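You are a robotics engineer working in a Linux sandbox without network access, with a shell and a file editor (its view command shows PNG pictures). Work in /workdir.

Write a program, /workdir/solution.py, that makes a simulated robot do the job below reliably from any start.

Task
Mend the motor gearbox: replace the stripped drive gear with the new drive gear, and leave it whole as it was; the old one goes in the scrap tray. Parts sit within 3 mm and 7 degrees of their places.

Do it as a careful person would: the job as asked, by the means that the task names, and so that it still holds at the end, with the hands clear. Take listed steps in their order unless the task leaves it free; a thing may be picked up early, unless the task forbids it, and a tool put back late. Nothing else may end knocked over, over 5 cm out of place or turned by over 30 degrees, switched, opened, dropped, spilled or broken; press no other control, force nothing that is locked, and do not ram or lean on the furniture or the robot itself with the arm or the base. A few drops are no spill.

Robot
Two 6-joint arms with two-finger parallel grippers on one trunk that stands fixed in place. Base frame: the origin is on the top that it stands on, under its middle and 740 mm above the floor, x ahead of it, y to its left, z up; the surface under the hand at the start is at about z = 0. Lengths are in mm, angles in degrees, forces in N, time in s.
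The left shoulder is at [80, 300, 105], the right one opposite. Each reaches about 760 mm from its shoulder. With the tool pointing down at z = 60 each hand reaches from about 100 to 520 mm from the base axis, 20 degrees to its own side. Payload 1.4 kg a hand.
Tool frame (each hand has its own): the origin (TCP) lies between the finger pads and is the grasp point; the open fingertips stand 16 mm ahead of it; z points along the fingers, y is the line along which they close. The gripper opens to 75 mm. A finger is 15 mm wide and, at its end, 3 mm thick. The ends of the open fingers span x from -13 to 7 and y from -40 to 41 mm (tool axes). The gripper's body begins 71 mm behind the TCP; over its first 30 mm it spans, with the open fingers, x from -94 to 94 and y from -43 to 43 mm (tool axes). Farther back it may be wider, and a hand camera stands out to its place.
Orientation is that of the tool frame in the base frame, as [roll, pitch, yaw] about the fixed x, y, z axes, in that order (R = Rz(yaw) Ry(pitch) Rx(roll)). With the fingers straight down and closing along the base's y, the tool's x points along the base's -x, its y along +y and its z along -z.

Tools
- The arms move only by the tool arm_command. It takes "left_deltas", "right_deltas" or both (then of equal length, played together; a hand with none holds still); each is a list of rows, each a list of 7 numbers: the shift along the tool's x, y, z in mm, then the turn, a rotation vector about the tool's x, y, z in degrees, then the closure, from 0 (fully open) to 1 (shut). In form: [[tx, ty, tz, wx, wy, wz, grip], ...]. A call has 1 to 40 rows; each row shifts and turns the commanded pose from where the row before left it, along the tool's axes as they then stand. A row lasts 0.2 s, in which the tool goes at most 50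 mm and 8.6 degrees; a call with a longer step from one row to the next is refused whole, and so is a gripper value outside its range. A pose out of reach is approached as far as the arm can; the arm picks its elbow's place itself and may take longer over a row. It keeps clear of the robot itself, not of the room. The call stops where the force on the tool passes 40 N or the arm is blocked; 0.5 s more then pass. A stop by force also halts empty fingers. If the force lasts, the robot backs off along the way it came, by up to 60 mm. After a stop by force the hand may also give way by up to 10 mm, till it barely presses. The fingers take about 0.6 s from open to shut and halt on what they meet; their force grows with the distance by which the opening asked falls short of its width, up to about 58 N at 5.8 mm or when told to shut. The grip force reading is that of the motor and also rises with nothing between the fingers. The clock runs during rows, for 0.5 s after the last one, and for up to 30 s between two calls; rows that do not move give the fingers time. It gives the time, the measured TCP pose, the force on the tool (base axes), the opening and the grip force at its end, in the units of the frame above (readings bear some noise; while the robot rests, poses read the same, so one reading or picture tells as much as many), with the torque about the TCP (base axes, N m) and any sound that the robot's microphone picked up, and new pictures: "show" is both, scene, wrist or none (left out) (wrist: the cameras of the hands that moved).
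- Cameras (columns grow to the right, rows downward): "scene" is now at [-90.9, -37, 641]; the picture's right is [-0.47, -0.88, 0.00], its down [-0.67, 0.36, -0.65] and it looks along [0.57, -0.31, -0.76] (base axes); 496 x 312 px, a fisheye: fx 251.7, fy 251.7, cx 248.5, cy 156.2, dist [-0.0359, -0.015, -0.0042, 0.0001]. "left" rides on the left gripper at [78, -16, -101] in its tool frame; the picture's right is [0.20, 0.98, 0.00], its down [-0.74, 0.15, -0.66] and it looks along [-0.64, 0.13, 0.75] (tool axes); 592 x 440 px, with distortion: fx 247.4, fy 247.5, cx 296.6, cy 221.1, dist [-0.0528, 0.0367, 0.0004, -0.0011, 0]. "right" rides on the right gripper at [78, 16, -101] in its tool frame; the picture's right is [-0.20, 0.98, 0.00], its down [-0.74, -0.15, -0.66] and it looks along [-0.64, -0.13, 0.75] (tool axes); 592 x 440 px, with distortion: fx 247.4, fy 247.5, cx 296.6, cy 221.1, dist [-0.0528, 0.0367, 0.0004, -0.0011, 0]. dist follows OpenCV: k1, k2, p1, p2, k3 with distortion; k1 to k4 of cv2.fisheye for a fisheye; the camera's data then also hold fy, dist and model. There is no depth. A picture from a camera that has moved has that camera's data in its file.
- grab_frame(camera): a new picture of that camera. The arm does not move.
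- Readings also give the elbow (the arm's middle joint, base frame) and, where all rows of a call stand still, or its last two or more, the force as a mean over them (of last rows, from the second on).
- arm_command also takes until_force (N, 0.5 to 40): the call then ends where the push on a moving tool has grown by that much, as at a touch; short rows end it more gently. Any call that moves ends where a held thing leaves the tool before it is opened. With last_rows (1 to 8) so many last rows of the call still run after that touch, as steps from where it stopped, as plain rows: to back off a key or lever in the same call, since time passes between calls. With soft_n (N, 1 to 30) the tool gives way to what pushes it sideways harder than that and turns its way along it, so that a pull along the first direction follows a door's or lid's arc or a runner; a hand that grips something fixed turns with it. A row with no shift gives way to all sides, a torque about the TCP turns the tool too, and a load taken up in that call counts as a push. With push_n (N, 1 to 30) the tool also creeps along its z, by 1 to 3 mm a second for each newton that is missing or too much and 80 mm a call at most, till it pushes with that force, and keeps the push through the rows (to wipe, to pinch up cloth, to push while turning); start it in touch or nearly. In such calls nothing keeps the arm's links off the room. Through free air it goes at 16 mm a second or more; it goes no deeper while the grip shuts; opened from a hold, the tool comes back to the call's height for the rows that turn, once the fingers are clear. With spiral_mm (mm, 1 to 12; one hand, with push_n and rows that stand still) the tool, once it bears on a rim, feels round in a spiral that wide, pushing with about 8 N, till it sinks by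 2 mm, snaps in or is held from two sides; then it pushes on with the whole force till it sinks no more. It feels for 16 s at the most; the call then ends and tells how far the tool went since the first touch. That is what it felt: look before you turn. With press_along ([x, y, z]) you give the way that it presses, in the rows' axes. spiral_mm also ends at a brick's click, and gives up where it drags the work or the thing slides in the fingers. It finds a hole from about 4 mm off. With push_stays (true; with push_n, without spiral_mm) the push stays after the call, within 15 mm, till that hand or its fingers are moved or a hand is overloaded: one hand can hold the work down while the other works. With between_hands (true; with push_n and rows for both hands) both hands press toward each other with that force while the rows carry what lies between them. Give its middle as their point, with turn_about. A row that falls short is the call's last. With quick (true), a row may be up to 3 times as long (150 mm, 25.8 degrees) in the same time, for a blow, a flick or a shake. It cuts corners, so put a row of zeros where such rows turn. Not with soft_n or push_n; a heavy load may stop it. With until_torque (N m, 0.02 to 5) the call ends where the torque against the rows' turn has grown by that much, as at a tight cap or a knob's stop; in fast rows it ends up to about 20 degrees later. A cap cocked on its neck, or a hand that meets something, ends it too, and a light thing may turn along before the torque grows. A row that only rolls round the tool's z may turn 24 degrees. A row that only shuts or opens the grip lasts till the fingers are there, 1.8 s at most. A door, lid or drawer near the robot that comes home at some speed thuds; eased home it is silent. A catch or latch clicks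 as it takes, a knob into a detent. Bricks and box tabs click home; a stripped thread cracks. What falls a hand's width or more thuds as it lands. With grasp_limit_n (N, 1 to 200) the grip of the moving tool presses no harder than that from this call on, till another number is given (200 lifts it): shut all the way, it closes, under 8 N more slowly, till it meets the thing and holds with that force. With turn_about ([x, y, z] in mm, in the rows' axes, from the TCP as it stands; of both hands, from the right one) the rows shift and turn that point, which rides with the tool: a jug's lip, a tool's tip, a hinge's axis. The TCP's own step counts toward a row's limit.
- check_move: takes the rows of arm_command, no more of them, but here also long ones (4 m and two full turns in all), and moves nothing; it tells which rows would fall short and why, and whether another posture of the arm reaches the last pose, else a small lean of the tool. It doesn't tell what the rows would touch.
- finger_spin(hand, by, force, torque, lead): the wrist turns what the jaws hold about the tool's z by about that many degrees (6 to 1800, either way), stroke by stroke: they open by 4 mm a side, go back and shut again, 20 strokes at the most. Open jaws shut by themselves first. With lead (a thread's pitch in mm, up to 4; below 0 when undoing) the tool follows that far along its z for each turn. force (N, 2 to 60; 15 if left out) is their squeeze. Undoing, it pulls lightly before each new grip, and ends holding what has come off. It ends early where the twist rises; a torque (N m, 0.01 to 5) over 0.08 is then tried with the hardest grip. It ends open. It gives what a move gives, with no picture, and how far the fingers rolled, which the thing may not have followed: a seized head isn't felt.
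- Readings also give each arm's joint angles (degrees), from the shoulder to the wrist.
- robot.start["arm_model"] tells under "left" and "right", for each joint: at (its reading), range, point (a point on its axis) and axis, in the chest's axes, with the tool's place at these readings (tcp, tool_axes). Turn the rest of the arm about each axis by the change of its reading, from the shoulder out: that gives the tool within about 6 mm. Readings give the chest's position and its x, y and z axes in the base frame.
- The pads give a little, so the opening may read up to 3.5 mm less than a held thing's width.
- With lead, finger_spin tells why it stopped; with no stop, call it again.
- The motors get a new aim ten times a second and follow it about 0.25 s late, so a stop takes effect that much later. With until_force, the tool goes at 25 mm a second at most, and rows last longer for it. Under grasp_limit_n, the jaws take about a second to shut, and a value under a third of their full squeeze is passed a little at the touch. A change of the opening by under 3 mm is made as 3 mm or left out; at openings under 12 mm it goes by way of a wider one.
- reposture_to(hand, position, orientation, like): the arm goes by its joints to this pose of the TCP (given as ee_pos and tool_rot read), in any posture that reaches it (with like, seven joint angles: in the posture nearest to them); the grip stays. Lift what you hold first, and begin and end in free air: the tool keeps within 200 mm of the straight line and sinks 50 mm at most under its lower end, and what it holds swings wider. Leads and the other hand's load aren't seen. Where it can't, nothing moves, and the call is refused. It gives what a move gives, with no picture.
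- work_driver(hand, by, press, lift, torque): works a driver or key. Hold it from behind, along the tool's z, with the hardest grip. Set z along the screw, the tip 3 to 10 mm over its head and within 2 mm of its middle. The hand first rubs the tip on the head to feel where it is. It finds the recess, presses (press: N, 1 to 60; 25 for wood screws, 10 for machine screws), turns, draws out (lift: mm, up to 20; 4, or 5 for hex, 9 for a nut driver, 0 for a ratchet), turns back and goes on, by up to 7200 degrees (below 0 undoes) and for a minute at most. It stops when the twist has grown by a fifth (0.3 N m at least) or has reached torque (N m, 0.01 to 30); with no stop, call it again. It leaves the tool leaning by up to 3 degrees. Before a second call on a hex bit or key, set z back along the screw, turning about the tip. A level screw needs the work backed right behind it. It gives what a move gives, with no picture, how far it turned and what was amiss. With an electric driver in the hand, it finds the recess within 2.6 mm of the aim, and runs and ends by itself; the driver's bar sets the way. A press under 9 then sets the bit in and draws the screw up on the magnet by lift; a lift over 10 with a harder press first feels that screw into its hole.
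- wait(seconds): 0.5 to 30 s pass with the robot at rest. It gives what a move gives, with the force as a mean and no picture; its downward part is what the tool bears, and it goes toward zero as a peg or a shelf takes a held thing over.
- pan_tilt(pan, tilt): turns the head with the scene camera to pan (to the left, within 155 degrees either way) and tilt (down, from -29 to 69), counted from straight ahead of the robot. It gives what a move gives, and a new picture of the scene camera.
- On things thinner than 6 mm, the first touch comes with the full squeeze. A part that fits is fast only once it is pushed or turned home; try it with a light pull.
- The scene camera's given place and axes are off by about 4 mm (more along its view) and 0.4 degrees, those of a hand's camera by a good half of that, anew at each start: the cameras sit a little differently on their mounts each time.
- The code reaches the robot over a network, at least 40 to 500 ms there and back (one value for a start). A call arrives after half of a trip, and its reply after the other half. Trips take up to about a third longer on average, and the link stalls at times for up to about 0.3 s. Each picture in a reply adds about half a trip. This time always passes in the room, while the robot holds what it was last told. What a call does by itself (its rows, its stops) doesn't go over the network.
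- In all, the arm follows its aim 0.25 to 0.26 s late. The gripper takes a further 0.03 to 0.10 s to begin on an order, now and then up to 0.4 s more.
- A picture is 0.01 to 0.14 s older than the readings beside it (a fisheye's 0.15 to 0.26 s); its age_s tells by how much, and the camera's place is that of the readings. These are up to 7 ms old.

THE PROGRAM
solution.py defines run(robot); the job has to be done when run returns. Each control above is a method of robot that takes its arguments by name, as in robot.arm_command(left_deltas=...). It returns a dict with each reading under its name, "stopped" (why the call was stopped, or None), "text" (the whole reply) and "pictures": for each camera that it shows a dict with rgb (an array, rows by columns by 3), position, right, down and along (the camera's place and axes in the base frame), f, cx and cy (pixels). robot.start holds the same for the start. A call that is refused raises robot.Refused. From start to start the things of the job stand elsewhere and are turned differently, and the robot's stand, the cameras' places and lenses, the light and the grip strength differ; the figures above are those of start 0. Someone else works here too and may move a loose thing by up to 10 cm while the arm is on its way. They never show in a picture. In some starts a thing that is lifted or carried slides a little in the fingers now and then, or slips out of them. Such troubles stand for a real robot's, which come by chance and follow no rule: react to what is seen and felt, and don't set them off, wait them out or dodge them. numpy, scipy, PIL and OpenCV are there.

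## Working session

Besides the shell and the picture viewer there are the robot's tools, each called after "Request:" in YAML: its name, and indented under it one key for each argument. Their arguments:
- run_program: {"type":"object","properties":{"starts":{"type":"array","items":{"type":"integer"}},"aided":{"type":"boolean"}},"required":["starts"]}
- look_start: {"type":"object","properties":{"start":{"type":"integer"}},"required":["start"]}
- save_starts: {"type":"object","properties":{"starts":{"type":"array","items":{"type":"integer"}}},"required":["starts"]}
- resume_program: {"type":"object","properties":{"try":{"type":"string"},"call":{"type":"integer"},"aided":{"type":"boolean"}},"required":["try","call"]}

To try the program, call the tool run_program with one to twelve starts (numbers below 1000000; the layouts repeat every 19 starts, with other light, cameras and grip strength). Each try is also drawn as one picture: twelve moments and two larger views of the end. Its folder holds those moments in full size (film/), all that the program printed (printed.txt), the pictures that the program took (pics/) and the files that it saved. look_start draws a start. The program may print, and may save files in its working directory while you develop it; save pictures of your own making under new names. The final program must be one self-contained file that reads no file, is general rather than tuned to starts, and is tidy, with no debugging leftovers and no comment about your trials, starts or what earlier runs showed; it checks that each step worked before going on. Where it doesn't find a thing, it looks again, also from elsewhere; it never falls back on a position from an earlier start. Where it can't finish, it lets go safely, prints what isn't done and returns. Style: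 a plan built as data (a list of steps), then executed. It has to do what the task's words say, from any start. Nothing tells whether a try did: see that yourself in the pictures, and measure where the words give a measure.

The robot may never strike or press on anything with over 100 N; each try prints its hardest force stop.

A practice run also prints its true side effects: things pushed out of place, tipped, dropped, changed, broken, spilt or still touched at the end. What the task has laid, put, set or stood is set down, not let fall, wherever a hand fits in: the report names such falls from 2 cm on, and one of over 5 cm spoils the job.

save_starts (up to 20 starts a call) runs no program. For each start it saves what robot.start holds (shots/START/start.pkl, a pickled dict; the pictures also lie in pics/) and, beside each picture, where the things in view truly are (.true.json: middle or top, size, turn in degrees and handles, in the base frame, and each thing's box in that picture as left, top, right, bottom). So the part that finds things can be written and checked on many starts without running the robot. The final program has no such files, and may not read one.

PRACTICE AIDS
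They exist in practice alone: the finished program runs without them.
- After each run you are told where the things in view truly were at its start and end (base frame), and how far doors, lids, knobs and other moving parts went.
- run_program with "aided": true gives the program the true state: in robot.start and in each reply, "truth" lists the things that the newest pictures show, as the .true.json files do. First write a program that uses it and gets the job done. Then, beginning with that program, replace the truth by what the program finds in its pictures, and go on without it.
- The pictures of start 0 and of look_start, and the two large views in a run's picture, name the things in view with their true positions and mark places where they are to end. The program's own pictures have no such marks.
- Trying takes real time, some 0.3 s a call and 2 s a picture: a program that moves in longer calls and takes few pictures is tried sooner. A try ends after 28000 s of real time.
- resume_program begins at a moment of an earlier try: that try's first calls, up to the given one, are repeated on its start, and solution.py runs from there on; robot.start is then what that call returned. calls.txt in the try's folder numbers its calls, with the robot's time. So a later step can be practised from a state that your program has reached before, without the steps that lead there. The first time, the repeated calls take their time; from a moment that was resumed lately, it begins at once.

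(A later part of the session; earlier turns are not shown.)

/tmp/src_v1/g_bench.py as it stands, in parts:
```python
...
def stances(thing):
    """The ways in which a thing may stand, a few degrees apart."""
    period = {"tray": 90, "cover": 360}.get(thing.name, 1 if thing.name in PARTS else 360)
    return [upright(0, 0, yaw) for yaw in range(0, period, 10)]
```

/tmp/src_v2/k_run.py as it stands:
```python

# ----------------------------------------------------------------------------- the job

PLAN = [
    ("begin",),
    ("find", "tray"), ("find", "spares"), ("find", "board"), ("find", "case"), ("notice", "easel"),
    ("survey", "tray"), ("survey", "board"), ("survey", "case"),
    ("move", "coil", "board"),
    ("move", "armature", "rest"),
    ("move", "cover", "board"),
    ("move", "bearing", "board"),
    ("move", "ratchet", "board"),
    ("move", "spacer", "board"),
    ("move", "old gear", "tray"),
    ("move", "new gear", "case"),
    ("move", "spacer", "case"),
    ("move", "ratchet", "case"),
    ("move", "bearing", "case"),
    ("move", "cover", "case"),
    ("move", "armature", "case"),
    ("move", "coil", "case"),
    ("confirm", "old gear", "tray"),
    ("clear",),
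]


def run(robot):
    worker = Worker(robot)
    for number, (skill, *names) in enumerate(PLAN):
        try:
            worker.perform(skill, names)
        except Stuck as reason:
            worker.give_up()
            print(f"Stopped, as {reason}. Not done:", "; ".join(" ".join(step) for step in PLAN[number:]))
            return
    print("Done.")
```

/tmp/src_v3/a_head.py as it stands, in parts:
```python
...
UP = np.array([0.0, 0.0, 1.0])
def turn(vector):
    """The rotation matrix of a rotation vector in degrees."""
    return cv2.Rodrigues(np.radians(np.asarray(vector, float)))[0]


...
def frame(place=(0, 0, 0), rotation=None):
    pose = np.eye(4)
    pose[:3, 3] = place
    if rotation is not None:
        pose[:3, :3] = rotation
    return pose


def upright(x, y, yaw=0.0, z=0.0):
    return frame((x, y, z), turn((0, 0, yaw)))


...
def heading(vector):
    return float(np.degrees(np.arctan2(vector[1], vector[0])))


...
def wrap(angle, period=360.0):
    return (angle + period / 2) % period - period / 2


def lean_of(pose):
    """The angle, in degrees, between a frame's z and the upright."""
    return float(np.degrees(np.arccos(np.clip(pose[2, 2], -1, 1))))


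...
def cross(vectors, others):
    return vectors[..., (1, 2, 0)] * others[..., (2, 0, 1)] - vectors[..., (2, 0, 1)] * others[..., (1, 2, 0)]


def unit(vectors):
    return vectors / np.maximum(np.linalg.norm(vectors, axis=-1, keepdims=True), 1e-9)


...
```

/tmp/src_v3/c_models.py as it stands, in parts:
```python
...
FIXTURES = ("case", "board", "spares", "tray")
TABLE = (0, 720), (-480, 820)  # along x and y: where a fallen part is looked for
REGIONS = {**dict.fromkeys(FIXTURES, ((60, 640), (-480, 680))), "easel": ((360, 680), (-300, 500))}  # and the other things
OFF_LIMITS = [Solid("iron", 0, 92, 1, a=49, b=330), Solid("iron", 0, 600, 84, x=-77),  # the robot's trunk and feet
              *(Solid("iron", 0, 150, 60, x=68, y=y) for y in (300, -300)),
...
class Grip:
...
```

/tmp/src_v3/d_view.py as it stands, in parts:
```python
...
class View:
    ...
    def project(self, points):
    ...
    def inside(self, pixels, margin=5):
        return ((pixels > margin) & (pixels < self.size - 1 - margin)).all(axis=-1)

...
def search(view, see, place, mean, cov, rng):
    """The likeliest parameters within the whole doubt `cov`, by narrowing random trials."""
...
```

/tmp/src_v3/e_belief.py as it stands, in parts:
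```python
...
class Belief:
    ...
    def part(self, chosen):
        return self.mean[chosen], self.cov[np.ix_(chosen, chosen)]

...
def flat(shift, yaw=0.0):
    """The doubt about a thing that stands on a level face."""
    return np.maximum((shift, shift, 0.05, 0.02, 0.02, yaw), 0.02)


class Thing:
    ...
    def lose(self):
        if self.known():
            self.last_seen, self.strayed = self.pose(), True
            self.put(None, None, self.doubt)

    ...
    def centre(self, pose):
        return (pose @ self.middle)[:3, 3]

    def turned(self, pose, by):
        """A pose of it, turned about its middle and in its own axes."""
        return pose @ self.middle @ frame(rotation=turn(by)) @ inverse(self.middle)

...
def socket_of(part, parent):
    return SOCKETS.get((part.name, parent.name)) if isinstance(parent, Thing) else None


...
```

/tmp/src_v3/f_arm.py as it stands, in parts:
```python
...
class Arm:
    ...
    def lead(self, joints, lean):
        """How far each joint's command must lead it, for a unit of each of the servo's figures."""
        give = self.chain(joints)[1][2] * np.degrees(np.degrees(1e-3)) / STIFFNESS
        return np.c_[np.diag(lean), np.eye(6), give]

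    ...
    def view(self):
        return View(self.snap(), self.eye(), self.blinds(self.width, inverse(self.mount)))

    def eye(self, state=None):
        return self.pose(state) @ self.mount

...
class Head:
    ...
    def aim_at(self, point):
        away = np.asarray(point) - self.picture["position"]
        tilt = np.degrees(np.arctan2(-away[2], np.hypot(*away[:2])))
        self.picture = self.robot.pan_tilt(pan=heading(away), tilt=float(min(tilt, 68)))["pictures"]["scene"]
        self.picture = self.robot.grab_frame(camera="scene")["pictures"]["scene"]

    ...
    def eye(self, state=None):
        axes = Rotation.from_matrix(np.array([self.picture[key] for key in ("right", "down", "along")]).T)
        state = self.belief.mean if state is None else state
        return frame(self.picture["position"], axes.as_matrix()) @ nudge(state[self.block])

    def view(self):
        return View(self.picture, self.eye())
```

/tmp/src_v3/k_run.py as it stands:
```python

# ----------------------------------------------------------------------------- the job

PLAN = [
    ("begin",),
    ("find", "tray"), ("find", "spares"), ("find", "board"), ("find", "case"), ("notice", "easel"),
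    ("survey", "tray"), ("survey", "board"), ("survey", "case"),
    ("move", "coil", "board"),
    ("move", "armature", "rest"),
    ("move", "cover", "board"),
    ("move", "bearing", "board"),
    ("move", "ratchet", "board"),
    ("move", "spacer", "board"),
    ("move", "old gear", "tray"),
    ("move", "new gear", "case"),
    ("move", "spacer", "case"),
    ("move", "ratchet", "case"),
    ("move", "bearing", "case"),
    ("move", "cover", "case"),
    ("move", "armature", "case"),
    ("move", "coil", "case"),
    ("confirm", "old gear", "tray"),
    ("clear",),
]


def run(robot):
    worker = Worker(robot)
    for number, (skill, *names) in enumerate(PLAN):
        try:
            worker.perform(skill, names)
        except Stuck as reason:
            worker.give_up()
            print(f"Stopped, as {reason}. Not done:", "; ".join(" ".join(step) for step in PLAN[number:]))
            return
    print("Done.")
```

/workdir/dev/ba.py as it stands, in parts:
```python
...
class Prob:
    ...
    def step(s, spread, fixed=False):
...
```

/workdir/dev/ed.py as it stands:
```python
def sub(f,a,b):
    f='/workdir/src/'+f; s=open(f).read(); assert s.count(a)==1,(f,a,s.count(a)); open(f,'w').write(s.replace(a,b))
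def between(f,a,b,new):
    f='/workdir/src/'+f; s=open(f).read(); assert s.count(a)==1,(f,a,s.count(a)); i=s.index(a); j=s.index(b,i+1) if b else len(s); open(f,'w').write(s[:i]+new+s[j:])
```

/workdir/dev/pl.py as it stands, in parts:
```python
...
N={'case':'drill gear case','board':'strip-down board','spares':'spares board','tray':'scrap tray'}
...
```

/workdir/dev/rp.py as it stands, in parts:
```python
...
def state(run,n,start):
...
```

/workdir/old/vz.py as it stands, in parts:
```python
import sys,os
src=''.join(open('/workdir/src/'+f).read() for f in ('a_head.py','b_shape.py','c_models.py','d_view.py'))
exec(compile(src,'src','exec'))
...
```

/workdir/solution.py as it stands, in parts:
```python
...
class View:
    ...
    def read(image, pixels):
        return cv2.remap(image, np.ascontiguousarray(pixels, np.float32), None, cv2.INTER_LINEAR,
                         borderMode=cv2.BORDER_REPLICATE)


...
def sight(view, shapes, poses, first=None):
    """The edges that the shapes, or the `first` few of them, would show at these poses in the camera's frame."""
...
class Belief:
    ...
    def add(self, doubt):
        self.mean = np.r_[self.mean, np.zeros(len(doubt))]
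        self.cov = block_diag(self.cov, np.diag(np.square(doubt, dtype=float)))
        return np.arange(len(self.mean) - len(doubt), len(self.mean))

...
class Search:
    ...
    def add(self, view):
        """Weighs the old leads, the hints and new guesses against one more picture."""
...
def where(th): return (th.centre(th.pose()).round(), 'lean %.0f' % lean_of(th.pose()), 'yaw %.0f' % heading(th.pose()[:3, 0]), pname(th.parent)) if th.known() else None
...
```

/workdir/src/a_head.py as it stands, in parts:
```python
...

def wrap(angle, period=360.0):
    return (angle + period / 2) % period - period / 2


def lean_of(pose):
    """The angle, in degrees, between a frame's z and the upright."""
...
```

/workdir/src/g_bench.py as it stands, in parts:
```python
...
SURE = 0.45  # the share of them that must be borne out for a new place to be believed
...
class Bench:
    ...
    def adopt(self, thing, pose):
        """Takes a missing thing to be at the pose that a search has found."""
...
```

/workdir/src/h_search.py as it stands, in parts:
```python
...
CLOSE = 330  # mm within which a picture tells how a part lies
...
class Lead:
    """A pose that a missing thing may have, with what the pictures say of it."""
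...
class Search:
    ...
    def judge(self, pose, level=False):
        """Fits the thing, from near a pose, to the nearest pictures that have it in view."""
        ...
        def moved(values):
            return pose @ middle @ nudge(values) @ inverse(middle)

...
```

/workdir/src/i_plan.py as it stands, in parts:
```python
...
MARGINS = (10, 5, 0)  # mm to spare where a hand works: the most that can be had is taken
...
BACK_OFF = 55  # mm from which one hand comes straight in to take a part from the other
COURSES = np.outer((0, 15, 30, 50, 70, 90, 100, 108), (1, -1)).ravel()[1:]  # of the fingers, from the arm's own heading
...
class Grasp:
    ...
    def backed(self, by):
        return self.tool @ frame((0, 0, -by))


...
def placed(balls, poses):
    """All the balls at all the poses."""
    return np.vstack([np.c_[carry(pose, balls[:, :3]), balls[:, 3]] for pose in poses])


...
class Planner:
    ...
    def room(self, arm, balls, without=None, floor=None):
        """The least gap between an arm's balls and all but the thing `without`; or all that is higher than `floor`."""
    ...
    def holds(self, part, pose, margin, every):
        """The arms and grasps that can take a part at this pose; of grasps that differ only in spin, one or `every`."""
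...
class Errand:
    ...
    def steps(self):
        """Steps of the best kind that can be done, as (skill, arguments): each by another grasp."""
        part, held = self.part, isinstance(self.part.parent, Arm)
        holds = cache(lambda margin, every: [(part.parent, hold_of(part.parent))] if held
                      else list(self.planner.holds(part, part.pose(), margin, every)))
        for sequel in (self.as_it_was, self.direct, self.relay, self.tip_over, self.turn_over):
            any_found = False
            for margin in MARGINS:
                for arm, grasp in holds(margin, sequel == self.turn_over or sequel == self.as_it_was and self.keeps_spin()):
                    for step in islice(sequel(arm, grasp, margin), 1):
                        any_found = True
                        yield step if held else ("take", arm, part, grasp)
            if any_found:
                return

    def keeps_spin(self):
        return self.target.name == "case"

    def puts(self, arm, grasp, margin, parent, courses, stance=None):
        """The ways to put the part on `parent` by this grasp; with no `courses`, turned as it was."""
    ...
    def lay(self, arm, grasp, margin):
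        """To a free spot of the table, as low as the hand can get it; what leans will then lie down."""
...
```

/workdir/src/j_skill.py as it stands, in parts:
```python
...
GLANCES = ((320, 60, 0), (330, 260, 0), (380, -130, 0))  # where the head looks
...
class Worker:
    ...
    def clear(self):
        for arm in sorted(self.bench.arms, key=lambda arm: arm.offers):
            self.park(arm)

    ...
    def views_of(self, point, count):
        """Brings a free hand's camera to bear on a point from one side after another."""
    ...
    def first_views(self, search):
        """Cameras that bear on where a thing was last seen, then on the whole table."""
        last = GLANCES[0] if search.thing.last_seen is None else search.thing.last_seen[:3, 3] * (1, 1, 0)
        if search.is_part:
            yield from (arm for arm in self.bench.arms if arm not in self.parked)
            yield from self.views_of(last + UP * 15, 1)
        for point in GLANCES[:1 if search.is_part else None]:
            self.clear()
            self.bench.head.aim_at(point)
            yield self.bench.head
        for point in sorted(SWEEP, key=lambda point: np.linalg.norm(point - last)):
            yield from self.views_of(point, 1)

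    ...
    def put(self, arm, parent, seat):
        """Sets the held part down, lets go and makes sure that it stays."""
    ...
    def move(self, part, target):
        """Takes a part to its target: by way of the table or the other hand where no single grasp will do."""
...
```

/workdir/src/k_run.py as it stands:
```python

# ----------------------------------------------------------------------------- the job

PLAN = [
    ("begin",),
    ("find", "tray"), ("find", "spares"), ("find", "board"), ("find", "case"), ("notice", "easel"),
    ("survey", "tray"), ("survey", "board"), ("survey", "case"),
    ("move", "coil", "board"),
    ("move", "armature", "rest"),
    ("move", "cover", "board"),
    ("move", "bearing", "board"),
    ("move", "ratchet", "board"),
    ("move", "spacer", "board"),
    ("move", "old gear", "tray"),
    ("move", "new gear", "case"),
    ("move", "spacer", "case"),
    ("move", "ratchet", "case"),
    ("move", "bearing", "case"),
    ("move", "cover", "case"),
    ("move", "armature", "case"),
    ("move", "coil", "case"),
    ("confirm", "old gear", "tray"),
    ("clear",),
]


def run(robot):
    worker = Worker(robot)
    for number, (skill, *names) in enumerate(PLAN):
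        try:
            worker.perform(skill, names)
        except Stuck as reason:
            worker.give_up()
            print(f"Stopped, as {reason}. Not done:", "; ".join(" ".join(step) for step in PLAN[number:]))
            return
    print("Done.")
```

```bash
cd /workdir/dev; export OMP_NUM_THREADS=1; cat > /tmp/e.py <<'EOF'
from ed import *
sub('j_skill.py','''        if search.is_part:
            yield from (arm for arm in self.bench.arms if arm not in self.parked)
            yield from self.views_of(last + UP * 15, 1)
        for point in GLANCES[:1 if search.is_part else None]:
            self.clear()
            self.bench.head.aim_at(point)
            yield self.bench.head
''','''        close = self.views_of(last + UP * 15, 4 if search.is_part else 0)
        yield from (arm for arm in self.bench.arms if search.is_part and arm not in self.parked)
        yield from islice(close, 1)
        for point in GLANCES[:1 if search.is_part else None]:
            self.clear()
            self.bench.head.aim_at(point)
            yield self.bench.head
        yield from close
''')
EOF
PYTHONPATH=. python /tmp/e.py; cat > rq.py <<'EOF'
from rp import *
for start,n,name,c,to,flip in ((48,80,'spacer',(388,463,13),'board',0),(51,139,'spacer',(336,262,13),'case',0),(55,154,'bearing',(324,508,13),'case',0),(57,85,'spacer',(344,432,29),'board',0),(52,198,'ratchet',(365,235,4),'case',1),(50,89,'spacer',(356,416,13),'board',0)):
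    S,d=state('021_start%d'%start,n,start); part=S.T[name]; xy=part.centre(part.pose())[:2] if start!=50 else (357,419)
    pose=upright(*xy,0,c[2]-3.7)
    if flip: pose=part.turned(pose,(180,0,0))
    part.lose(); S.B.adopt(part,pose); S.out=['']; t0=time.time()
    try: S.move(part,S.T[to])
    except Mishap as m: S.out.append('FAIL '+str(m))
    print(start,name,S.out,'%.0fs'%(time.time()-t0))
EOF
python rq.py
```

```text
48 spacer ['', 'space L369/-29/p88>L338/0/p88 z131'] 5s
51 spacer ['', 'space L279/0/p80 (11s)>L355/96/p80 z150'] 13s
55 bearing ['', 'beari L339/108/p80>L315/-69/p80 z192'] 7s
57 spacer ['', 'space L316/29/p88>L310/-14/p88 z146'] 5s
52 ratchet ['', 'ratch L311/90/p80 (20s) HAND [ 34. -28. 137. -19.  53.   1.] [ 27. -16. 144. -38.  46. 106.] ang142 p52 (6s)>R324/0/p52 z269 VIA table', 'ratch L330/-50/p80>L378/59/p80 z155'] 35s
50 spacer ['', 'FAIL no way spacer'] 5s
```

```bash
cd /workdir; cat src/[a-z]_*.py > solution.py; python -m pyflakes solution.py 2>&1 | head; python -m pycodestyle --max-line-length=125 solution.py 2>&1 | head -20; awk 'length>120 {print length": "FILENAME":"FNR}' src/*.py | sort -rn | head -50 | tr '\n' ' '; python - <<'EOF'
import ast,re
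s=open('/workdir/solution.py').read(); t=ast.parse(s)
names=set()
for n in ast.walk(t):
    if isinstance(n,(ast.FunctionDef,ast.ClassDef)): names.add(n.name)
    if isinstance(n,ast.Name) and isinstance(n.ctx,ast.Store): names.add(n.id)
    if isinstance(n,ast.Attribute) and isinstance(n.ctx,ast.Store): names.add(n.attr)
    if isinstance(n,ast.alias): names.add(n.asname or n.name)
print([n for n in names if len(re.findall(r'\b'+re.escape(n)+r'\b',s))<2])
EOF
```

```text
python3.13: No module named pyflakes
python3.13: No module named pycodestyle
128: src/j_skill.py:272 126: src/i_plan.py:316 125: src/h_search.py:119 125: src/g_bench.py:9 125: src/e_belief.py:95 124: src/i_plan.py:245 124: src/i_plan.py:215 123: src/i_plan.py:282 123: src/i_plan.py:166 123: src/h_search.py:66 123: src/g_bench.py:131 123: src/f_arm.py:47 123: src/c_models.py:83 123: src/c_models.py:38 122: src/h_search.py:164 122: src/d_view.py:135 121: src/h_search.py:31 121: src/f_arm.py:183 ['wrap', 'run']
```

```bash
cd /workdir; awk 'length>120 {print FILENAME":"FNR": "$0}' src/*.py
```

```text
src/c_models.py:38: REGIONS = {**dict.fromkeys(FIXTURES, ((60, 640), (-480, 680))), "easel": ((360, 680), (-300, 500))}  # and the other things
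src/c_models.py:83:     "cover": (Stance((Grip(55.5, 10), Grip(55.5, 29), Grip(55.5, 24, 11), Grip(55.5, 24, -11)), (75, 82, 68, 88, 60), 180),
src/d_view.py:135:     kept = np.flatnonzero((np.arange(len(runs)) % strides == 0) & (points[:, 2] > 20) & view.inside(view.project(points)))
src/e_belief.py:95:         return self.name not in ("rest", "leaflet") and not isinstance(self.parent, Arm) and not socket_of(self, self.parent)
src/f_arm.py:47:         self.mount = frame((78, -16 * self.outward, -99.5), turn((0, 0, 90 - 11.72 * self.outward)) @ turn((-41.05, 0, 0)))
src/f_arm.py:183:         for before, joints, push in zip([start, *rows], rows, np.broadcast_to(0 if press is None else press, len(rows))):
src/g_bench.py:9: NUDGES = [(SURE, flat(6, 4), 0.1)]  # a share below which a wider doubt is tried, that doubt, and the gain that it must bring
src/g_bench.py:131:         """Corrects the belief by a picture, allowing for things that were nudged and, if it `slides`, for the held one."""
src/h_search.py:31:         self.doubt = (6, 6, 6, 15, 15, 15 if thing.name == "cover" else 0.02) if self.is_part else (8, 8, 4, 0.4, 0.4, 6)
src/h_search.py:66:             kept = np.flatnonzero((local[:, 2] > 0.3 * distance) & (distance < 1.9 * view.eye[2, 3]) & view.inside(pixels))
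src/h_search.py:119:         return Lead(moved(mean), self.thing.centre(moved(mean)), np.sqrt(shown) @ (found - (0.35 if self.is_part else 0.25)),
src/h_search.py:164:         level = self.judge(self.thing.turned(lead.pose, np.degrees(np.arccos(min(up[2], 1))) * unit(cross(UP, up))), True)
src/i_plan.py:166:             up, across, down = (self.room(arm, placed(balls, [arm.pose(joints=joints) for joints in leg])) for leg in legs)
src/i_plan.py:215:                 for arm, grasp in holds(margin, sequel == self.turn_over or sequel == self.as_it_was and self.keeps_spin()):
src/i_plan.py:245:         return self.puts(arm, grasp, margin, self.target, None if self.keeps_spin() and self.stances[0].period else COURSES)
src/i_plan.py:282:         return (step for step in self.lay(arm, grasp, margin) if lean_of(step[-1]) < (55 if self.part.height < 20 else 30))
src/i_plan.py:316:             tools = [(hand, pose @ each.backed(by)) for hand, each in ((arm, grasp), (other, second)) for by in (0, BACK_OFF)]
src/j_skill.py:272:             part.put(parent, upright(*where[:2, 3], heading(where[:3, 0]), seat[2, 3]), flat(1.2, 1.5 * (part.name == "cover")))
```

```bash
cd /workdir/dev; cat > /tmp/e.py <<'EOF'
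from ed import *
sub('a_head.py','''def wrap(angle, period=360.0):
    return (angle + period / 2) % period - period / 2


''','')
open('dbg.py','a').write("def wrap(angle, period=360.0): return (angle + period / 2) % period - period / 2\n")
sub('c_models.py','''TABLE = (0, 720), (-480, 820)  # along x and y: where a fallen part is looked for
REGIONS = {**dict.fromkeys(FIXTURES, ((60, 640), (-480, 680))), "easel": ((360, 680), (-300, 500))}  # and the other things
''','''TABLE = (0, 720), (-480, 820)  # along x and y: where a fallen part is looked for; and where the other things are:
REGIONS = {**dict.fromkeys(FIXTURES, ((60, 640), (-480, 680))), "easel": ((360, 680), (-300, 500))}
''')
sub('c_models.py','''Grip(55.5, 24, -11)), (75, 82, 68, 88, 60), 180),''','''Grip(55.5, 24, -11)),
                     (75, 82, 68, 88, 60), 180),''')
sub('d_view.py','''    kept = np.flatnonzero((np.arange(len(runs)) % strides == 0) & (points[:, 2] > 20) & view.inside(view.project(points)))
''','''    in_picture = (points[:, 2] > 20) & view.inside(view.project(points))
    kept = np.flatnonzero(in_picture & (np.arange(len(runs)) % strides == 0))
''')
sub('e_belief.py','''        return self.name not in ("rest", "leaflet") and not isinstance(self.parent, Arm) and not socket_of(self, self.parent)''',
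'''        return not (self.name in ("rest", "leaflet") or self.in_hand() or socket_of(self, self.parent))

    def in_hand(self):
        return isinstance(self.parent, Arm)''')
import re
for f in ('g_bench.py','i_plan.py','j_skill.py'):
    p='/workdir/src/'+f; s=open(p).read(); s=re.sub(r'isinstance\(([\w.]+)\.parent, Arm\)',r'\1.in_hand()',s); open(p,'w').write(s)
sub('f_arm.py','''        self.mount = frame((78, -16 * self.outward, -99.5), turn((0, 0, 90 - 11.72 * self.outward)) @ turn((-41.05, 0, 0)))''',
'''        self.mount = frame((78, -16 * self.outward, -99.5),
                           turn((0, 0, 90 - 11.72 * self.outward)) @ turn((-41.05, 0, 0)))''')
sub('f_arm.py','''        for before, joints, push in zip([start, *rows], rows, np.broadcast_to(0 if press is None else press, len(rows))):''',
'''        pushes = np.broadcast_to(0 if press is None else press, len(rows))
        for before, joints, push in zip([start, *rows], rows, pushes):''')
sub('g_bench.py','''NUDGES = [(SURE, flat(6, 4), 0.1)]  # a share below which a wider doubt is tried, that doubt, and the gain that it must bring''',
'''NUDGES = [(SURE, flat(6, 4), 0.1)]  # the share below which a wider doubt is tried, that doubt, the gain it must bring''')
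sub('g_bench.py','''"""Corrects the belief by a picture, allowing for things that were nudged and, if it `slides`, for the held one."""''',
'''"""Corrects the belief by a picture; loose things may have been nudged, and the held one if it `slides`."""''')
sub('h_search.py','''        self.doubt = (6, 6, 6, 15, 15, 15 if thing.name == "cover" else 0.02) if self.is_part else (8, 8, 4, 0.4, 0.4, 6)''',
'''        spin = 15 if thing.name == "cover" else 0.02
        self.doubt = (6, 6, 6, 15, 15, spin) if self.is_part else (8, 8, 4, 0.4, 0.4, 6)''')
sub('h_search.py','''            kept = np.flatnonzero((local[:, 2] > 0.3 * distance) & (distance < 1.9 * view.eye[2, 3]) & view.inside(pixels))''',
'''            steep = distance < 1.9 * view.eye[2, 3]
            kept = np.flatnonzero(steep & (local[:, 2] > 0.3 * distance) & view.inside(pixels))''')
sub('h_search.py','''        return Lead(moved(mean), self.thing.centre(moved(mean)), np.sqrt(shown) @ (found - (0.35 if self.is_part else 0.25)),
                    np.count_nonzero((shown > 25) & (found > 0.4) & (distance < CLOSE)))''',
'''        score = np.sqrt(shown) @ (found - (0.35 if self.is_part else 0.25))
        witnesses = np.count_nonzero((shown > 25) & (found > 0.4) & (distance < CLOSE))
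        return Lead(moved(mean), self.thing.centre(moved(mean)), score, witnesses)''')
sub('h_search.py','''        level = self.judge(self.thing.turned(lead.pose, np.degrees(np.arccos(min(up[2], 1))) * unit(cross(UP, up))), True)''',
'''        tilt = np.degrees(np.arccos(min(up[2], 1))) * unit(cross(UP, up))
        level = self.judge(self.thing.turned(lead.pose, tilt), level=True)''')
sub('i_plan.py','''            up, across, down = (self.room(arm, placed(balls, [arm.pose(joints=joints) for joints in leg])) for leg in legs)''',
'''            up, across, down = (self.room(arm, placed(balls, [arm.pose(joints=at) for at in leg])) for leg in legs)''')
sub('i_plan.py','''            any_found = False
            for margin in MARGINS:
                for arm, grasp in holds(margin, sequel == self.turn_over or sequel == self.as_it_was and self.keeps_spin()):''',
'''            every, any_found = sequel == self.turn_over or (sequel == self.as_it_was and self.keeps_spin()), False
            for margin in MARGINS:
                for arm, grasp in holds(margin, every):''')
sub('i_plan.py','''        return self.puts(arm, grasp, margin, self.target, None if self.keeps_spin() and self.stances[0].period else COURSES)''',
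'''        spin_matters = self.keeps_spin() and self.stances[0].period
        return self.puts(arm, grasp, margin, self.target, None if spin_matters else COURSES)''')
sub('i_plan.py','''        return (step for step in self.lay(arm, grasp, margin) if lean_of(step[-1]) < (55 if self.part.height < 20 else 30))''',
'''        limit = 55 if self.part.height < 20 else 30
        return (step for step in self.lay(arm, grasp, margin) if lean_of(step[-1]) < limit)''')
sub('i_plan.py','''            tools = [(hand, pose @ each.backed(by)) for hand, each in ((arm, grasp), (other, second)) for by in (0, BACK_OFF)]''',
'''            tools = [(hand, pose @ each.backed(by))
                     for hand, each in ((arm, grasp), (other, second)) for by in (0, BACK_OFF)]''')
sub('j_skill.py','''            part.put(parent, upright(*where[:2, 3], heading(where[:3, 0]), seat[2, 3]), flat(1.2, 1.5 * (part.name == "cover")))''',
'''            doubt = flat(1.2, 1.5 * (part.name == "cover"))
            part.put(parent, upright(*where[:2, 3], heading(where[:3, 0]), seat[2, 3]), doubt)''')
EOF
PYTHONPATH=. python /tmp/e.py; cd ..; awk 'length>120 {print FILENAME":"FNR": "$0}' src/*.py; grep -n "in_hand" src/*.py | cut -c1-170; cat src/[a-z]_*.py > solution.py; python -m py_compile solution.py; grep -n -B3 -A3 "^# -----" solution.py | head -90
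```

```text
src/e_belief.py:95:        return not (self.name in ("rest", "leaflet") or self.in_hand() or socket_of(self, self.parent))
src/e_belief.py:97:    def in_hand(self):
src/g_bench.py:59:            elif thing.known() and not thing.in_hand():
src/g_bench.py:136:            for below, doubt, gain in NUDGES if thing.loose() else SLIDES * (slides and thing.in_hand()):
src/i_plan.py:209:        part, held = self.part, self.part.in_hand()
src/j_skill.py:28:            loose = thing.name != "rest" and not thing.in_hand()
src/j_skill.py:298:        if part.in_hand():
src/j_skill.py:327:        if isinstance(mishap, Lost) and not mishap.thing.in_hand():
10-from scipy.spatial.transform import Rotation
11-
12-
13:# ----------------------------------------------------------------------------- frames
14-
15-UP = np.array([0.0, 0.0, 1.0])
16-
--
112-    return heading(tool[:3, 1]) - 90
113-
114-
115:# ----------------------------------------------------------------------------- shapes
116-
117-def tone(rgb):
118-    """Log brightness, warmth and greenness: their steps outlast a change of light."""
--
354-          "case": (14.8, 66, 55)}
355-
356-
357:# ----------------------------------------------------------------------------- pictures
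358-
359-class View:
360-    """One picture with its lens and its camera's pose; `blinds` are convex bodies that hide what lies behind them."""
--
571-    return Fit(values, np.linalg.inv(gain), shown, found / np.maximum(shown, 1), weakest)
572-
573-
574:# ----------------------------------------------------------------------------- belief
575-
576-class Belief:
577-    """Blocks of corrections to the arms and to the things' places, with their joint covariance."""
--
685-def pose_of(parent):
686-    return np.eye(4) if parent is None else parent.pose()
687-
688:# ----------------------------------------------------------------------------- arms
689-
690-class Mishap(Exception):
691-    """Something did not go as planned; another try may succeed."""
--
976-
977-
978-
979:# ----------------------------------------------------------------------------- the bench as it is seen
980-
981-ENOUGH = 40  # pixels of edge from which a thing can be judged
982-SURE = 0.45  # the share of them that must be borne out for a new place to be believed
--
1145-        return view
1146-
1147-
1148:# ----------------------------------------------------------------------------- the search for a missing thing
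1149-
1150-TILE = 80  # pixels within which a thing's look is taken to stay the same
1151-CLOSE = 330  # mm within which a picture tells how a part lies
--
1323-        return None
1324-
1325-
1326:# ----------------------------------------------------------------------------- grasps, places and routes
1327-
1328-ROOM = 24  # mm kept between a travelling hand and anything else
1329-MARGINS = (10, 5, 0)  # mm to spare where a hand works: the most that can be had is taken
--
1648-                yield pose
1649-
1650-
1651:# ----------------------------------------------------------------------------- skills
1652-
1653-HELD_DOUBT = (0.7, 0.4, 0.6, 0.6, 0.8, 0.4)  # along the fingers' course, across it and up; and about these
1654-POSTURE_DOUBT = (0.2, 0.3, 0.3, 1.5, 1.5, 1.0)  # of the joints' offsets in a posture that is new to an arm
--
2009-                print(f"letting go: {error}")
2010-
2011-
2012:# ----------------------------------------------------------------------------- the job
2013-
2014-PLAN = [
2015-    ("begin",),
```

```bash
cd /workdir; python - <<'EOF'
k=open('src/k_run.py').read(); i=k.index('PLAN = ['); j=k.index('def run')
plan=k[i:j].rstrip()+'\n'
open('src/k_run.py','w').write(k[:i]+k[j:])
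a=open('src/a_head.py').read()
doc='''"""Mends the motor gearbox: strips it down, scraps the old drive gear, fits the new one and builds it up again.

Things are found and followed by fitting models of their shapes to the edges in the pictures. The same fits tell how far
each arm's readings are off, so that the hands are steered by sight. Lengths are in mm, angles in degrees, forces in N.
"""
'''
a=doc+a.replace('import Rotation\n\n\n','import Rotation\n\n'+plan+'\n\n',1)
open('src/a_head.py','w').write(a)
EOF
cat > dev/final.sh <<'EOF'
#!/bin/bash
cd /workdir; python - <<'PY'
import glob
open('solution.py','w').write('\n\n\n'.join(open(f).read().strip('\n') for f in sorted(glob.glob('src/[a-z]_*.py')))+'\n')
PY
python -m py_compile solution.py; awk 'length>120 {print "long: "FNR}' solution.py; wc -l solution.py
EOF
chmod +x dev/final.sh; dev/final.sh; head -45 solution.py; tail -18 solution.py; cd dev; export OMP_NUM_THREADS=1; nohup nice python pl.py $(seq 0 18) > /tmp/pl.txt 2>&1 &
```

```text
2050 solution.py
"""Mends the motor gearbox: strips it down, scraps the old drive gear, fits the new one and builds it up again.

Things are found and followed by fitting models of their shapes to the edges in the pictures. The same fits tell how far
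each arm's readings are off, so that the hands are steered by sight. Lengths are in mm, angles in degrees, forces in N.
"""
from dataclasses import dataclass
from functools import cache, partial
from itertools import islice, product

import cv2
import numpy as np
from scipy.linalg import block_diag
from scipy.spatial import ConvexHull
from scipy.spatial.distance import cdist
from scipy.spatial.transform import Rotation

PLAN = [
    ("begin",),
    ("find", "tray"), ("find", "spares"), ("find", "board"), ("find", "case"), ("notice", "easel"),
    ("survey", "tray"), ("survey", "board"), ("survey", "case"),
    ("move", "coil", "board"),
    ("move", "armature", "rest"),
    ("move", "cover", "board"),
    ("move", "bearing", "board"),
    ("move", "ratchet", "board"),
    ("move", "spacer", "board"),
    ("move", "old gear", "tray"),
    ("move", "new gear", "case"),
    ("move", "spacer", "case"),
    ("move", "ratchet", "case"),
    ("move", "bearing", "case"),
    ("move", "cover", "case"),
    ("move", "armature", "case"),
    ("move", "coil", "case"),
    ("confirm", "old gear", "tray"),
    ("clear",),
]


# ----------------------------------------------------------------------------- frames

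UP = np.array([0.0, 0.0, 1.0])


def turn(vector):
                        self.set_aside(arm)
                return self.clear()
            except (Mishap, Stuck) as error:
                print(f"letting go: {error}")


# ----------------------------------------------------------------------------- the job

def run(robot):
    worker = Worker(robot)
    for number, (skill, *names) in enumerate(PLAN):
        try:
            worker.perform(skill, names)
        except Stuck as reason:
            worker.give_up()
            print(f"Stopped, as {reason}. Not done:", "; ".join(" ".join(step) for step in PLAN[number:]))
            return
    print("Done.")
```

Request:
run_program:
  starts: [58,59,60,61,62,63,64,65,66,67,68,69]

```text
start 58: the program ran to its end; ended at 774 s after 222 calls; force stops 0; side effects: none; picture: runs/022_start58/film.png
truly, at the start (base frame, mm): drill gear case middle [379.0, 113.0, 51.0], turned -67.0 degrees; drive gear middle [327.0, -53.0, 22.0], turned -81.0 degrees; armature middle [384.0, 101.0, 125.0], turned -67.0 degrees; field coil middle [384.0, 101.0, 136.0], turned -67.0 degrees; gear cover middle [379.0, 113.0, 86.0], turned -67.0 degrees; scrap top [344.0, -209.0, 4.0], turned -79.0 degrees; scrap tray middle [344.0, -209.0, 14.0], turned -79.0 degrees; strip-down board middle [300.0, 397.0, 33.0], turned -74.0 degrees; gearbox leaflet middle [594.0, 190.0, 133.0], turned -93.0 degrees; spares board middle [332.0, -53.0, 13.0], turned -81.0 degrees
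truly, at the end (base frame, mm): drill gear case middle [379.0, 113.0, 51.0], turned -67.0 degrees; armature middle [384.0, 101.0, 125.0], turned -68.0 degrees; field coil middle [383.0, 101.0, 136.0], turned -67.0 degrees; gear cover middle [379.0, 113.0, 86.0], turned -68.0 degrees; stripped drive gear middle [344.0, -208.0, 9.0], turned -102.0 degrees; scrap top [344.0, -209.0, 4.0], turned -79.0 degrees; strip-down board middle [300.0, 397.0, 33.0], turned -74.0 degrees; scrap tray middle [344.0, -209.0, 14.0], turned -79.0 degrees; spares board middle [332.0, -53.0, 13.0], turned -81.0 degrees
Done.

start 59: the program ran to its end; ended at 799 s after 206 calls; force stops 0; side effects: none; picture: runs/022_start59/film.png
truly, at the start (base frame, mm): drill gear case middle [225.0, 62.0, 51.0], turned -57.0 degrees; drive gear middle [372.0, -99.0, 22.0], turned -99.0 degrees; armature middle [232.0, 51.0, 125.0], turned -57.0 degrees; field coil middle [232.0, 51.0, 136.0], turned -57.0 degrees; gear cover middle [225.0, 62.0, 86.0], turned -57.0 degrees; scrap top [316.0, -274.0, 4.0], turned -126.0 degrees; scrap tray middle [316.0, -274.0, 14.0], turned -126.0 degrees; strip-down board middle [273.0, 369.0, 33.0], turned -81.0 degrees; spares board middle [377.0, -100.0, 13.0], turned -99.0 degrees; gearbox leaflet middle [552.0, 49.0, 133.0], turned -87.0 degrees
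truly, at the end (base frame, mm): drill gear case middle [225.0, 62.0, 51.0], turned -57.0 degrees; armature middle [232.0, 51.0, 125.0], turned -57.0 degrees; field coil middle [232.0, 51.0, 136.0], turned -57.0 degrees; gear cover middle [225.0, 62.0, 86.0], turned -57.0 degrees; stripped drive gear middle [313.0, -273.0, 9.0], turned -119.0 degrees; scrap top [316.0, -274.0, 4.0], turned -126.0 degrees; scrap tray middle [316.0, -274.0, 14.0], turned -126.0 degrees; strip-down board middle [273.0, 369.0, 33.0], turned -81.0 degrees; spares board middle [377.0, -100.0, 13.0], turned -98.0 degrees
Done.

start 60: the program ran to its end; ended at 804 s after 200 calls; force stops 0; side effects: none; picture: runs/022_start60/film.png
truly, at the start (base frame, mm): drill gear case middle [369.0, 160.0, 51.0], turned -58.0 degrees; drive gear middle [374.0, 6.0, 22.0], turned -89.0 degrees; armature middle [376.0, 149.0, 125.0], turned -58.0 degrees; field coil middle [376.0, 149.0, 136.0], turned -58.0 degrees; gear cover middle [369.0, 160.0, 86.0], turned -58.0 degrees; scrap top [388.0, -164.0, 4.0], turned -91.0 degrees; scrap tray middle [388.0, -164.0, 14.0], turned -91.0 degrees; strip-down board middle [253.0, 426.0, 33.0], turned -86.0 degrees; gearbox leaflet middle [571.0, 126.0, 133.0], turned -91.0 degrees; spares board middle [379.0, 6.0, 13.0], turned -89.0 degrees
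truly, at the end (base frame, mm): drill gear case middle [369.0, 160.0, 51.0], turned -58.0 degrees; armature middle [376.0, 150.0, 125.0], turned -58.0 degrees; field coil middle [376.0, 150.0, 136.0], turned -57.0 degrees; gear cover middle [369.0, 160.0, 86.0], turned -57.0 degrees; stripped drive gear middle [387.0, -163.0, 9.0], turned -89.0 degrees; scrap top [388.0, -165.0, 4.0], turned -91.0 degrees; strip-down board middle [253.0, 426.0, 33.0], turned -86.0 degrees; scrap tray middle [388.0, -165.0, 14.0], turned -91.0 degrees; spares board middle [379.0, 6.0, 13.0], turned -89.0 degrees
move ratchet to case: the ratchet is not where it was
Done.

start 61: the program ran to its end; ended at 868 s after 205 calls; force stops 0; side effects: none; picture: runs/022_start61/film.png
truly, at the start (base frame, mm): drill gear case middle [260.0, 101.0, 51.0], turned -61.0 degrees; drive gear middle [357.0, -56.0, 22.0], turned -87.0 degrees; armature middle [266.0, 89.0, 125.0], turned -61.0 degrees; field coil middle [266.0, 89.0, 136.0], turned -61.0 degrees; gear cover middle [260.0, 101.0, 86.0], turned -61.0 degrees; scrap top [379.0, -206.0, 4.0], turned -99.0 degrees; scrap tray middle [379.0, -206.0, 14.0], turned -99.0 degrees; strip-down board middle [341.0, 404.0, 33.0], turned -88.0 degrees; gearbox leaflet middle [592.0, 110.0, 133.0], turned -94.0 degrees; spares board middle [362.0, -56.0, 13.0], turned -87.0 degrees
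truly, at the end (base frame, mm): drill gear case middle [260.0, 101.0, 51.0], turned -61.0 degrees; armature middle [266.0, 89.0, 125.0], turned -62.0 degrees; field coil middle [266.0, 89.0, 136.0], turned -61.0 degrees; gear cover middle [260.0, 101.0, 86.0], turned -61.0 degrees; stripped drive gear middle [378.0, -206.0, 9.0], turned -108.0 degrees; scrap top [379.0, -206.0, 4.0], turned -99.0 degrees; strip-down board middle [341.0, 404.0, 33.0], turned -88.0 degrees; scrap tray middle [379.0, -206.0, 14.0], turned -99.0 degrees; spares board middle [362.0, -56.0, 13.0], turned -87.0 degrees
Done.

start 62: the program ran to its end; ended at 818 s after 208 calls; force stops 0; side effects: none; picture: runs/022_start62/film.png
truly, at the start (base frame, mm): drill gear case middle [340.0, 111.0, 51.0], turned -107.0 degrees; drive gear middle [331.0, -65.0, 22.0], turned -93.0 degrees; armature middle [336.0, 99.0, 125.0], turned -107.0 degrees; field coil middle [336.0, 99.0, 136.0], turned -107.0 degrees; gear cover middle [340.0, 111.0, 86.0], turned -107.0 degrees; scrap top [318.0, -229.0, 4.0], turned -80.0 degrees; scrap tray middle [318.0, -229.0, 14.0], turned -80.0 degrees; strip-down board middle [280.0, 402.0, 33.0], turned -105.0 degrees; spares board middle [336.0, -65.0, 13.0], turned -93.0 degrees; gearbox leaflet middle [561.0, 51.0, 133.0], turned -90.0 degrees
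truly, at the end (base frame, mm): drill gear case middle [340.0, 111.0, 51.0], turned -107.0 degrees; armature middle [336.0, 99.0, 125.0], turned -106.0 degrees; field coil middle [336.0, 99.0, 136.0], turned -107.0 degrees; gear cover middle [340.0, 111.0, 86.0], turned -106.0 degrees; stripped drive gear middle [316.0, -229.0, 9.0], turned -147.0 degrees; scrap top [319.0, -229.0, 4.0], turned -80.0 degrees; strip-down board middle [280.0, 402.0, 33.0], turned -105.0 degrees; scrap tray middle [319.0, -229.0, 14.0], turned -80.0 degrees; spares board middle [335.0, -65.0, 13.0], turned -93.0 degrees
Done.

start 63: the program ran to its end; ended at 863 s after 227 calls; force stops 0; side effects: none; picture: runs/022_start63/film.png
truly, at the start (base frame, mm): drill gear case middle [278.0, 66.0, 51.0], turned -125.0 degrees; drive gear middle [370.0, -102.0, 22.0], turned -69.0 degrees; armature middle [270.0, 55.0, 125.0], turned -125.0 degrees; field coil middle [270.0, 55.0, 136.0], turned -125.0 degrees; gear cover middle [278.0, 66.0, 86.0], turned -125.0 degrees; scrap top [316.0, -258.0, 4.0], turned -97.0 degrees; scrap tray middle [316.0, -258.0, 14.0], turned -97.0 degrees; strip-down board middle [330.0, 383.0, 33.0], turned -106.0 degrees; spares board middle [374.0, -101.0, 13.0], turned -69.0 degrees; gearbox leaflet middle [602.0, 75.0, 133.0], turned -91.0 degrees
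truly, at the end (base frame, mm): drill gear case middle [278.0, 66.0, 51.0], turned -125.0 degrees; armature middle [271.0, 56.0, 125.0], turned -123.0 degrees; field coil middle [270.0, 55.0, 136.0], turned -126.0 degrees; gear cover middle [278.0, 66.0, 86.0], turned -123.0 degrees; stripped drive gear middle [315.0, -258.0, 9.0], turned -174.0 degrees; scrap top [316.0, -258.0, 4.0], turned -97.0 degrees; scrap tray middle [316.0, -258.0, 14.0], turned -97.0 degrees; strip-down board middle [330.0, 383.0, 33.0], turned -106.0 degrees; spares board middle [374.0, -101.0, 13.0], turned -69.0 degrees
move new gear to case: the new gear slipped from the fingers
move ratchet to case: the ratchet slipped from the fingers
Done.

start 64: the program ran to its end; ended at 732 s after 194 calls; force stops 0; side effects: none; picture: runs/022_start64/film.png
truly, at the start (base frame, mm): drill gear case middle [236.0, 152.0, 51.0], turned -105.0 degrees; drive gear middle [388.0, -52.0, 22.0], turned -106.0 degrees; armature middle [233.0, 139.0, 125.0], turned -105.0 degrees; field coil middle [233.0, 139.0, 136.0], turned -105.0 degrees; gear cover middle [236.0, 152.0, 86.0], turned -105.0 degrees; scrap top [335.0, -196.0, 4.0], turned -87.0 degrees; scrap tray middle [335.0, -196.0, 14.0], turned -87.0 degrees; strip-down board middle [302.0, 417.0, 33.0], turned -68.0 degrees; gearbox leaflet middle [596.0, 183.0, 133.0], turned -94.0 degrees; spares board middle [393.0, -53.0, 13.0], turned -106.0 degrees
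truly, at the end (base frame, mm): drill gear case middle [236.0, 152.0, 51.0], turned -105.0 degrees; armature middle [233.0, 139.0, 125.0], turned -106.0 degrees; field coil middle [233.0, 139.0, 136.0], turned -105.0 degrees; gear cover middle [236.0, 152.0, 86.0], turned -105.0 degrees; stripped drive gear middle [335.0, -197.0, 9.0], turned -146.0 degrees; scrap top [335.0, -196.0, 4.0], turned -87.0 degrees; strip-down board middle [302.0, 417.0, 33.0], turned -68.0 degrees; scrap tray middle [335.0, -196.0, 14.0], turned -87.0 degrees; spares board middle [393.0, -53.0, 13.0], turned -106.0 degrees
Done.

start 65: the program ran to its end; ended at 832 s after 198 calls; force stops 0; side effects: none; picture: runs/022_start65/film.png
truly, at the start (base frame, mm): drill gear case middle [316.0, 153.0, 51.0], turned -107.0 degrees; drive gear middle [274.0, -7.0, 22.0], turned -87.0 degrees; armature middle [312.0, 140.0, 125.0], turned -107.0 degrees; field coil middle [312.0, 140.0, 136.0], turned -107.0 degrees; gear cover middle [316.0, 153.0, 86.0], turned -107.0 degrees; scrap top [280.0, -172.0, 4.0], turned -89.0 degrees; strip-down board middle [311.0, 412.0, 33.0], turned -91.0 degrees; scrap tray middle [280.0, -172.0, 14.0], turned -89.0 degrees; gearbox leaflet middle [556.0, 96.0, 133.0], turned -93.0 degrees; spares board middle [279.0, -7.0, 13.0], turned -87.0 degrees
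truly, at the end (base frame, mm): drill gear case middle [316.0, 153.0, 51.0], turned -107.0 degrees; armature middle [312.0, 140.0, 125.0], turned -107.0 degrees; field coil middle [311.0, 141.0, 136.0], turned -108.0 degrees; gear cover middle [316.0, 153.0, 86.0], turned -106.0 degrees; stripped drive gear middle [280.0, -173.0, 9.0], turned -145.0 degrees; scrap top [280.0, -172.0, 4.0], turned -89.0 degrees; strip-down board middle [311.0, 412.0, 33.0], turned -91.0 degrees; scrap tray middle [280.0, -172.0, 14.0], turned -89.0 degrees; spares board middle [279.0, -7.0, 13.0], turned -87.0 degrees
Done.

start 66: the program ran to its end; ended at 874 s after 213 calls; force stops 0; side effects: none; picture: runs/022_start66/film.png
truly, at the start (base frame, mm): drill gear case middle [287.0, 115.0, 51.0], turned -116.0 degrees; drive gear middle [338.0, -41.0, 22.0], turned -89.0 degrees; armature middle [281.0, 104.0, 125.0], turned -116.0 degrees; field coil middle [281.0, 104.0, 136.0], turned -116.0 degrees; gear cover middle [287.0, 115.0, 86.0], turned -116.0 degrees; scrap top [410.0, -209.0, 4.0], turned -96.0 degrees; scrap tray middle [410.0, -209.0, 14.0], turned -96.0 degrees; strip-down board middle [270.0, 414.0, 33.0], turned -96.0 degrees; gearbox leaflet middle [572.0, 127.0, 133.0], turned -96.0 degrees; spares board middle [343.0, -41.0, 13.0], turned -89.0 degrees
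truly, at the end (base frame, mm): drill gear case middle [287.0, 115.0, 51.0], turned -116.0 degrees; armature middle [281.0, 104.0, 125.0], turned -114.0 degrees; field coil middle [280.0, 104.0, 136.0], turned -116.0 degrees; gear cover middle [287.0, 115.0, 86.0], turned -115.0 degrees; stripped drive gear middle [404.0, -210.0, 9.0], turned -162.0 degrees; scrap top [410.0, -209.0, 4.0], turned -96.0 degrees; strip-down board middle [270.0, 414.0, 33.0], turned -96.0 degrees; scrap tray middle [410.0, -209.0, 14.0], turned -96.0 degrees; spares board middle [342.0, -40.0, 13.0], turned -89.0 degrees
Done.

start 67: the program ran to its end; ended at 766 s after 194 calls; force stops 0; side effects: none; picture: runs/022_start67/film.png
truly, at the start (base frame, mm): drill gear case middle [360.0, 145.0, 51.0], turned -89.0 degrees; drive gear middle [335.0, -1.0, 22.0], turned -99.0 degrees; armature middle [360.0, 132.0, 125.0], turned -89.0 degrees; field coil middle [360.0, 132.0, 136.0], turned -89.0 degrees; gear cover middle [360.0, 145.0, 86.0], turned -89.0 degrees; scrap top [265.0, -177.0, 4.0], turned -56.0 degrees; gearbox leaflet middle [560.0, 175.0, 133.0], turned -90.0 degrees; strip-down board middle [294.0, 444.0, 33.0], turned -108.0 degrees; scrap tray middle [265.0, -177.0, 14.0], turned -56.0 degrees; spares board middle [340.0, -2.0, 13.0], turned -99.0 degrees
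truly, at the end (base frame, mm): drill gear case middle [360.0, 145.0, 51.0], turned -89.0 degrees; armature middle [359.0, 132.0, 125.0], turned -90.0 degrees; field coil middle [359.0, 132.0, 136.0], turned -87.0 degrees; gear cover middle [360.0, 145.0, 86.0], turned -89.0 degrees; stripped drive gear middle [265.0, -178.0, 9.0], turned -131.0 degrees; scrap top [265.0, -177.0, 4.0], turned -56.0 degrees; strip-down board middle [294.0, 444.0, 33.0], turned -108.0 degrees; scrap tray middle [265.0, -177.0, 14.0], turned -56.0 degrees; spares board middle [340.0, -1.0, 13.0], turned -99.0 degrees
Done.

start 68: the program ran to its end; ended at 732 s after 198 calls; force stops 0; side effects: none; picture: runs/022_start68/film.png
truly, at the start (base frame, mm): drill gear case middle [398.0, 135.0, 51.0], turned -113.0 degrees; drive gear middle [375.0, -62.0, 22.0], turned -89.0 degrees; armature middle [393.0, 123.0, 125.0], turned -113.0 degrees; field coil middle [393.0, 123.0, 136.0], turned -113.0 degrees; gear cover middle [398.0, 135.0, 86.0], turned -113.0 degrees; scrap top [292.0, -204.0, 4.0], turned -92.0 degrees; scrap tray middle [292.0, -204.0, 14.0], turned -92.0 degrees; strip-down board middle [265.0, 378.0, 33.0], turned -91.0 degrees; gearbox leaflet middle [592.0, 182.0, 133.0], turned -88.0 degrees; spares board middle [380.0, -62.0, 13.0], turned -89.0 degrees
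truly, at the end (base frame, mm): drill gear case middle [398.0, 135.0, 51.0], turned -113.0 degrees; armature middle [393.0, 123.0, 125.0], turned -114.0 degrees; field coil middle [393.0, 123.0, 136.0], turned -113.0 degrees; gear cover middle [398.0, 135.0, 86.0], turned -113.0 degrees; stripped drive gear middle [292.0, -204.0, 9.0], turned -155.0 degrees; scrap top [292.0, -204.0, 4.0], turned -92.0 degrees; strip-down board middle [265.0, 378.0, 33.0], turned -91.0 degrees; scrap tray middle [292.0, -204.0, 14.0], turned -92.0 degrees; spares board middle [380.0, -62.0, 13.0], turned -89.0 degrees
Done.

start 69: the program ran to its end; ended at 858 s after 208 calls; force stops 0; side effects: none; picture: runs/022_start69/film.png
truly, at the start (base frame, mm): drill gear case middle [354.0, 109.0, 51.0], turned -131.0 degrees; drive gear middle [337.0, -58.0, 22.0], turned -88.0 degrees; armature middle [345.0, 99.0, 125.0], turned -131.0 degrees; field coil middle [345.0, 99.0, 136.0], turned -131.0 degrees; gear cover middle [354.0, 109.0, 86.0], turned -131.0 degrees; scrap top [354.0, -200.0, 4.0], turned -64.0 degrees; scrap tray middle [354.0, -200.0, 14.0], turned -64.0 degrees; strip-down board middle [267.0, 411.0, 33.0], turned -75.0 degrees; gearbox leaflet middle [596.0, 192.0, 133.0], turned -87.0 degrees; spares board middle [342.0, -58.0, 13.0], turned -88.0 degrees
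truly, at the end (base frame, mm): drill gear case middle [354.0, 109.0, 51.0], turned -131.0 degrees; armature middle [346.0, 99.0, 125.0], turned -131.0 degrees; field coil middle [345.0, 99.0, 136.0], turned -132.0 degrees; gear cover middle [354.0, 109.0, 86.0], turned -131.0 degrees; stripped drive gear middle [354.0, -199.0, 9.0], turned -166.0 degrees; scrap top [354.0, -200.0, 4.0], turned -64.0 degrees; strip-down board middle [267.0, 411.0, 33.0], turned -75.0 degrees; scrap tray middle [354.0, -200.0, 14.0], turned -64.0 degrees; spares board middle [342.0, -57.0, 13.0], turned -88.0 degrees
Done.
```

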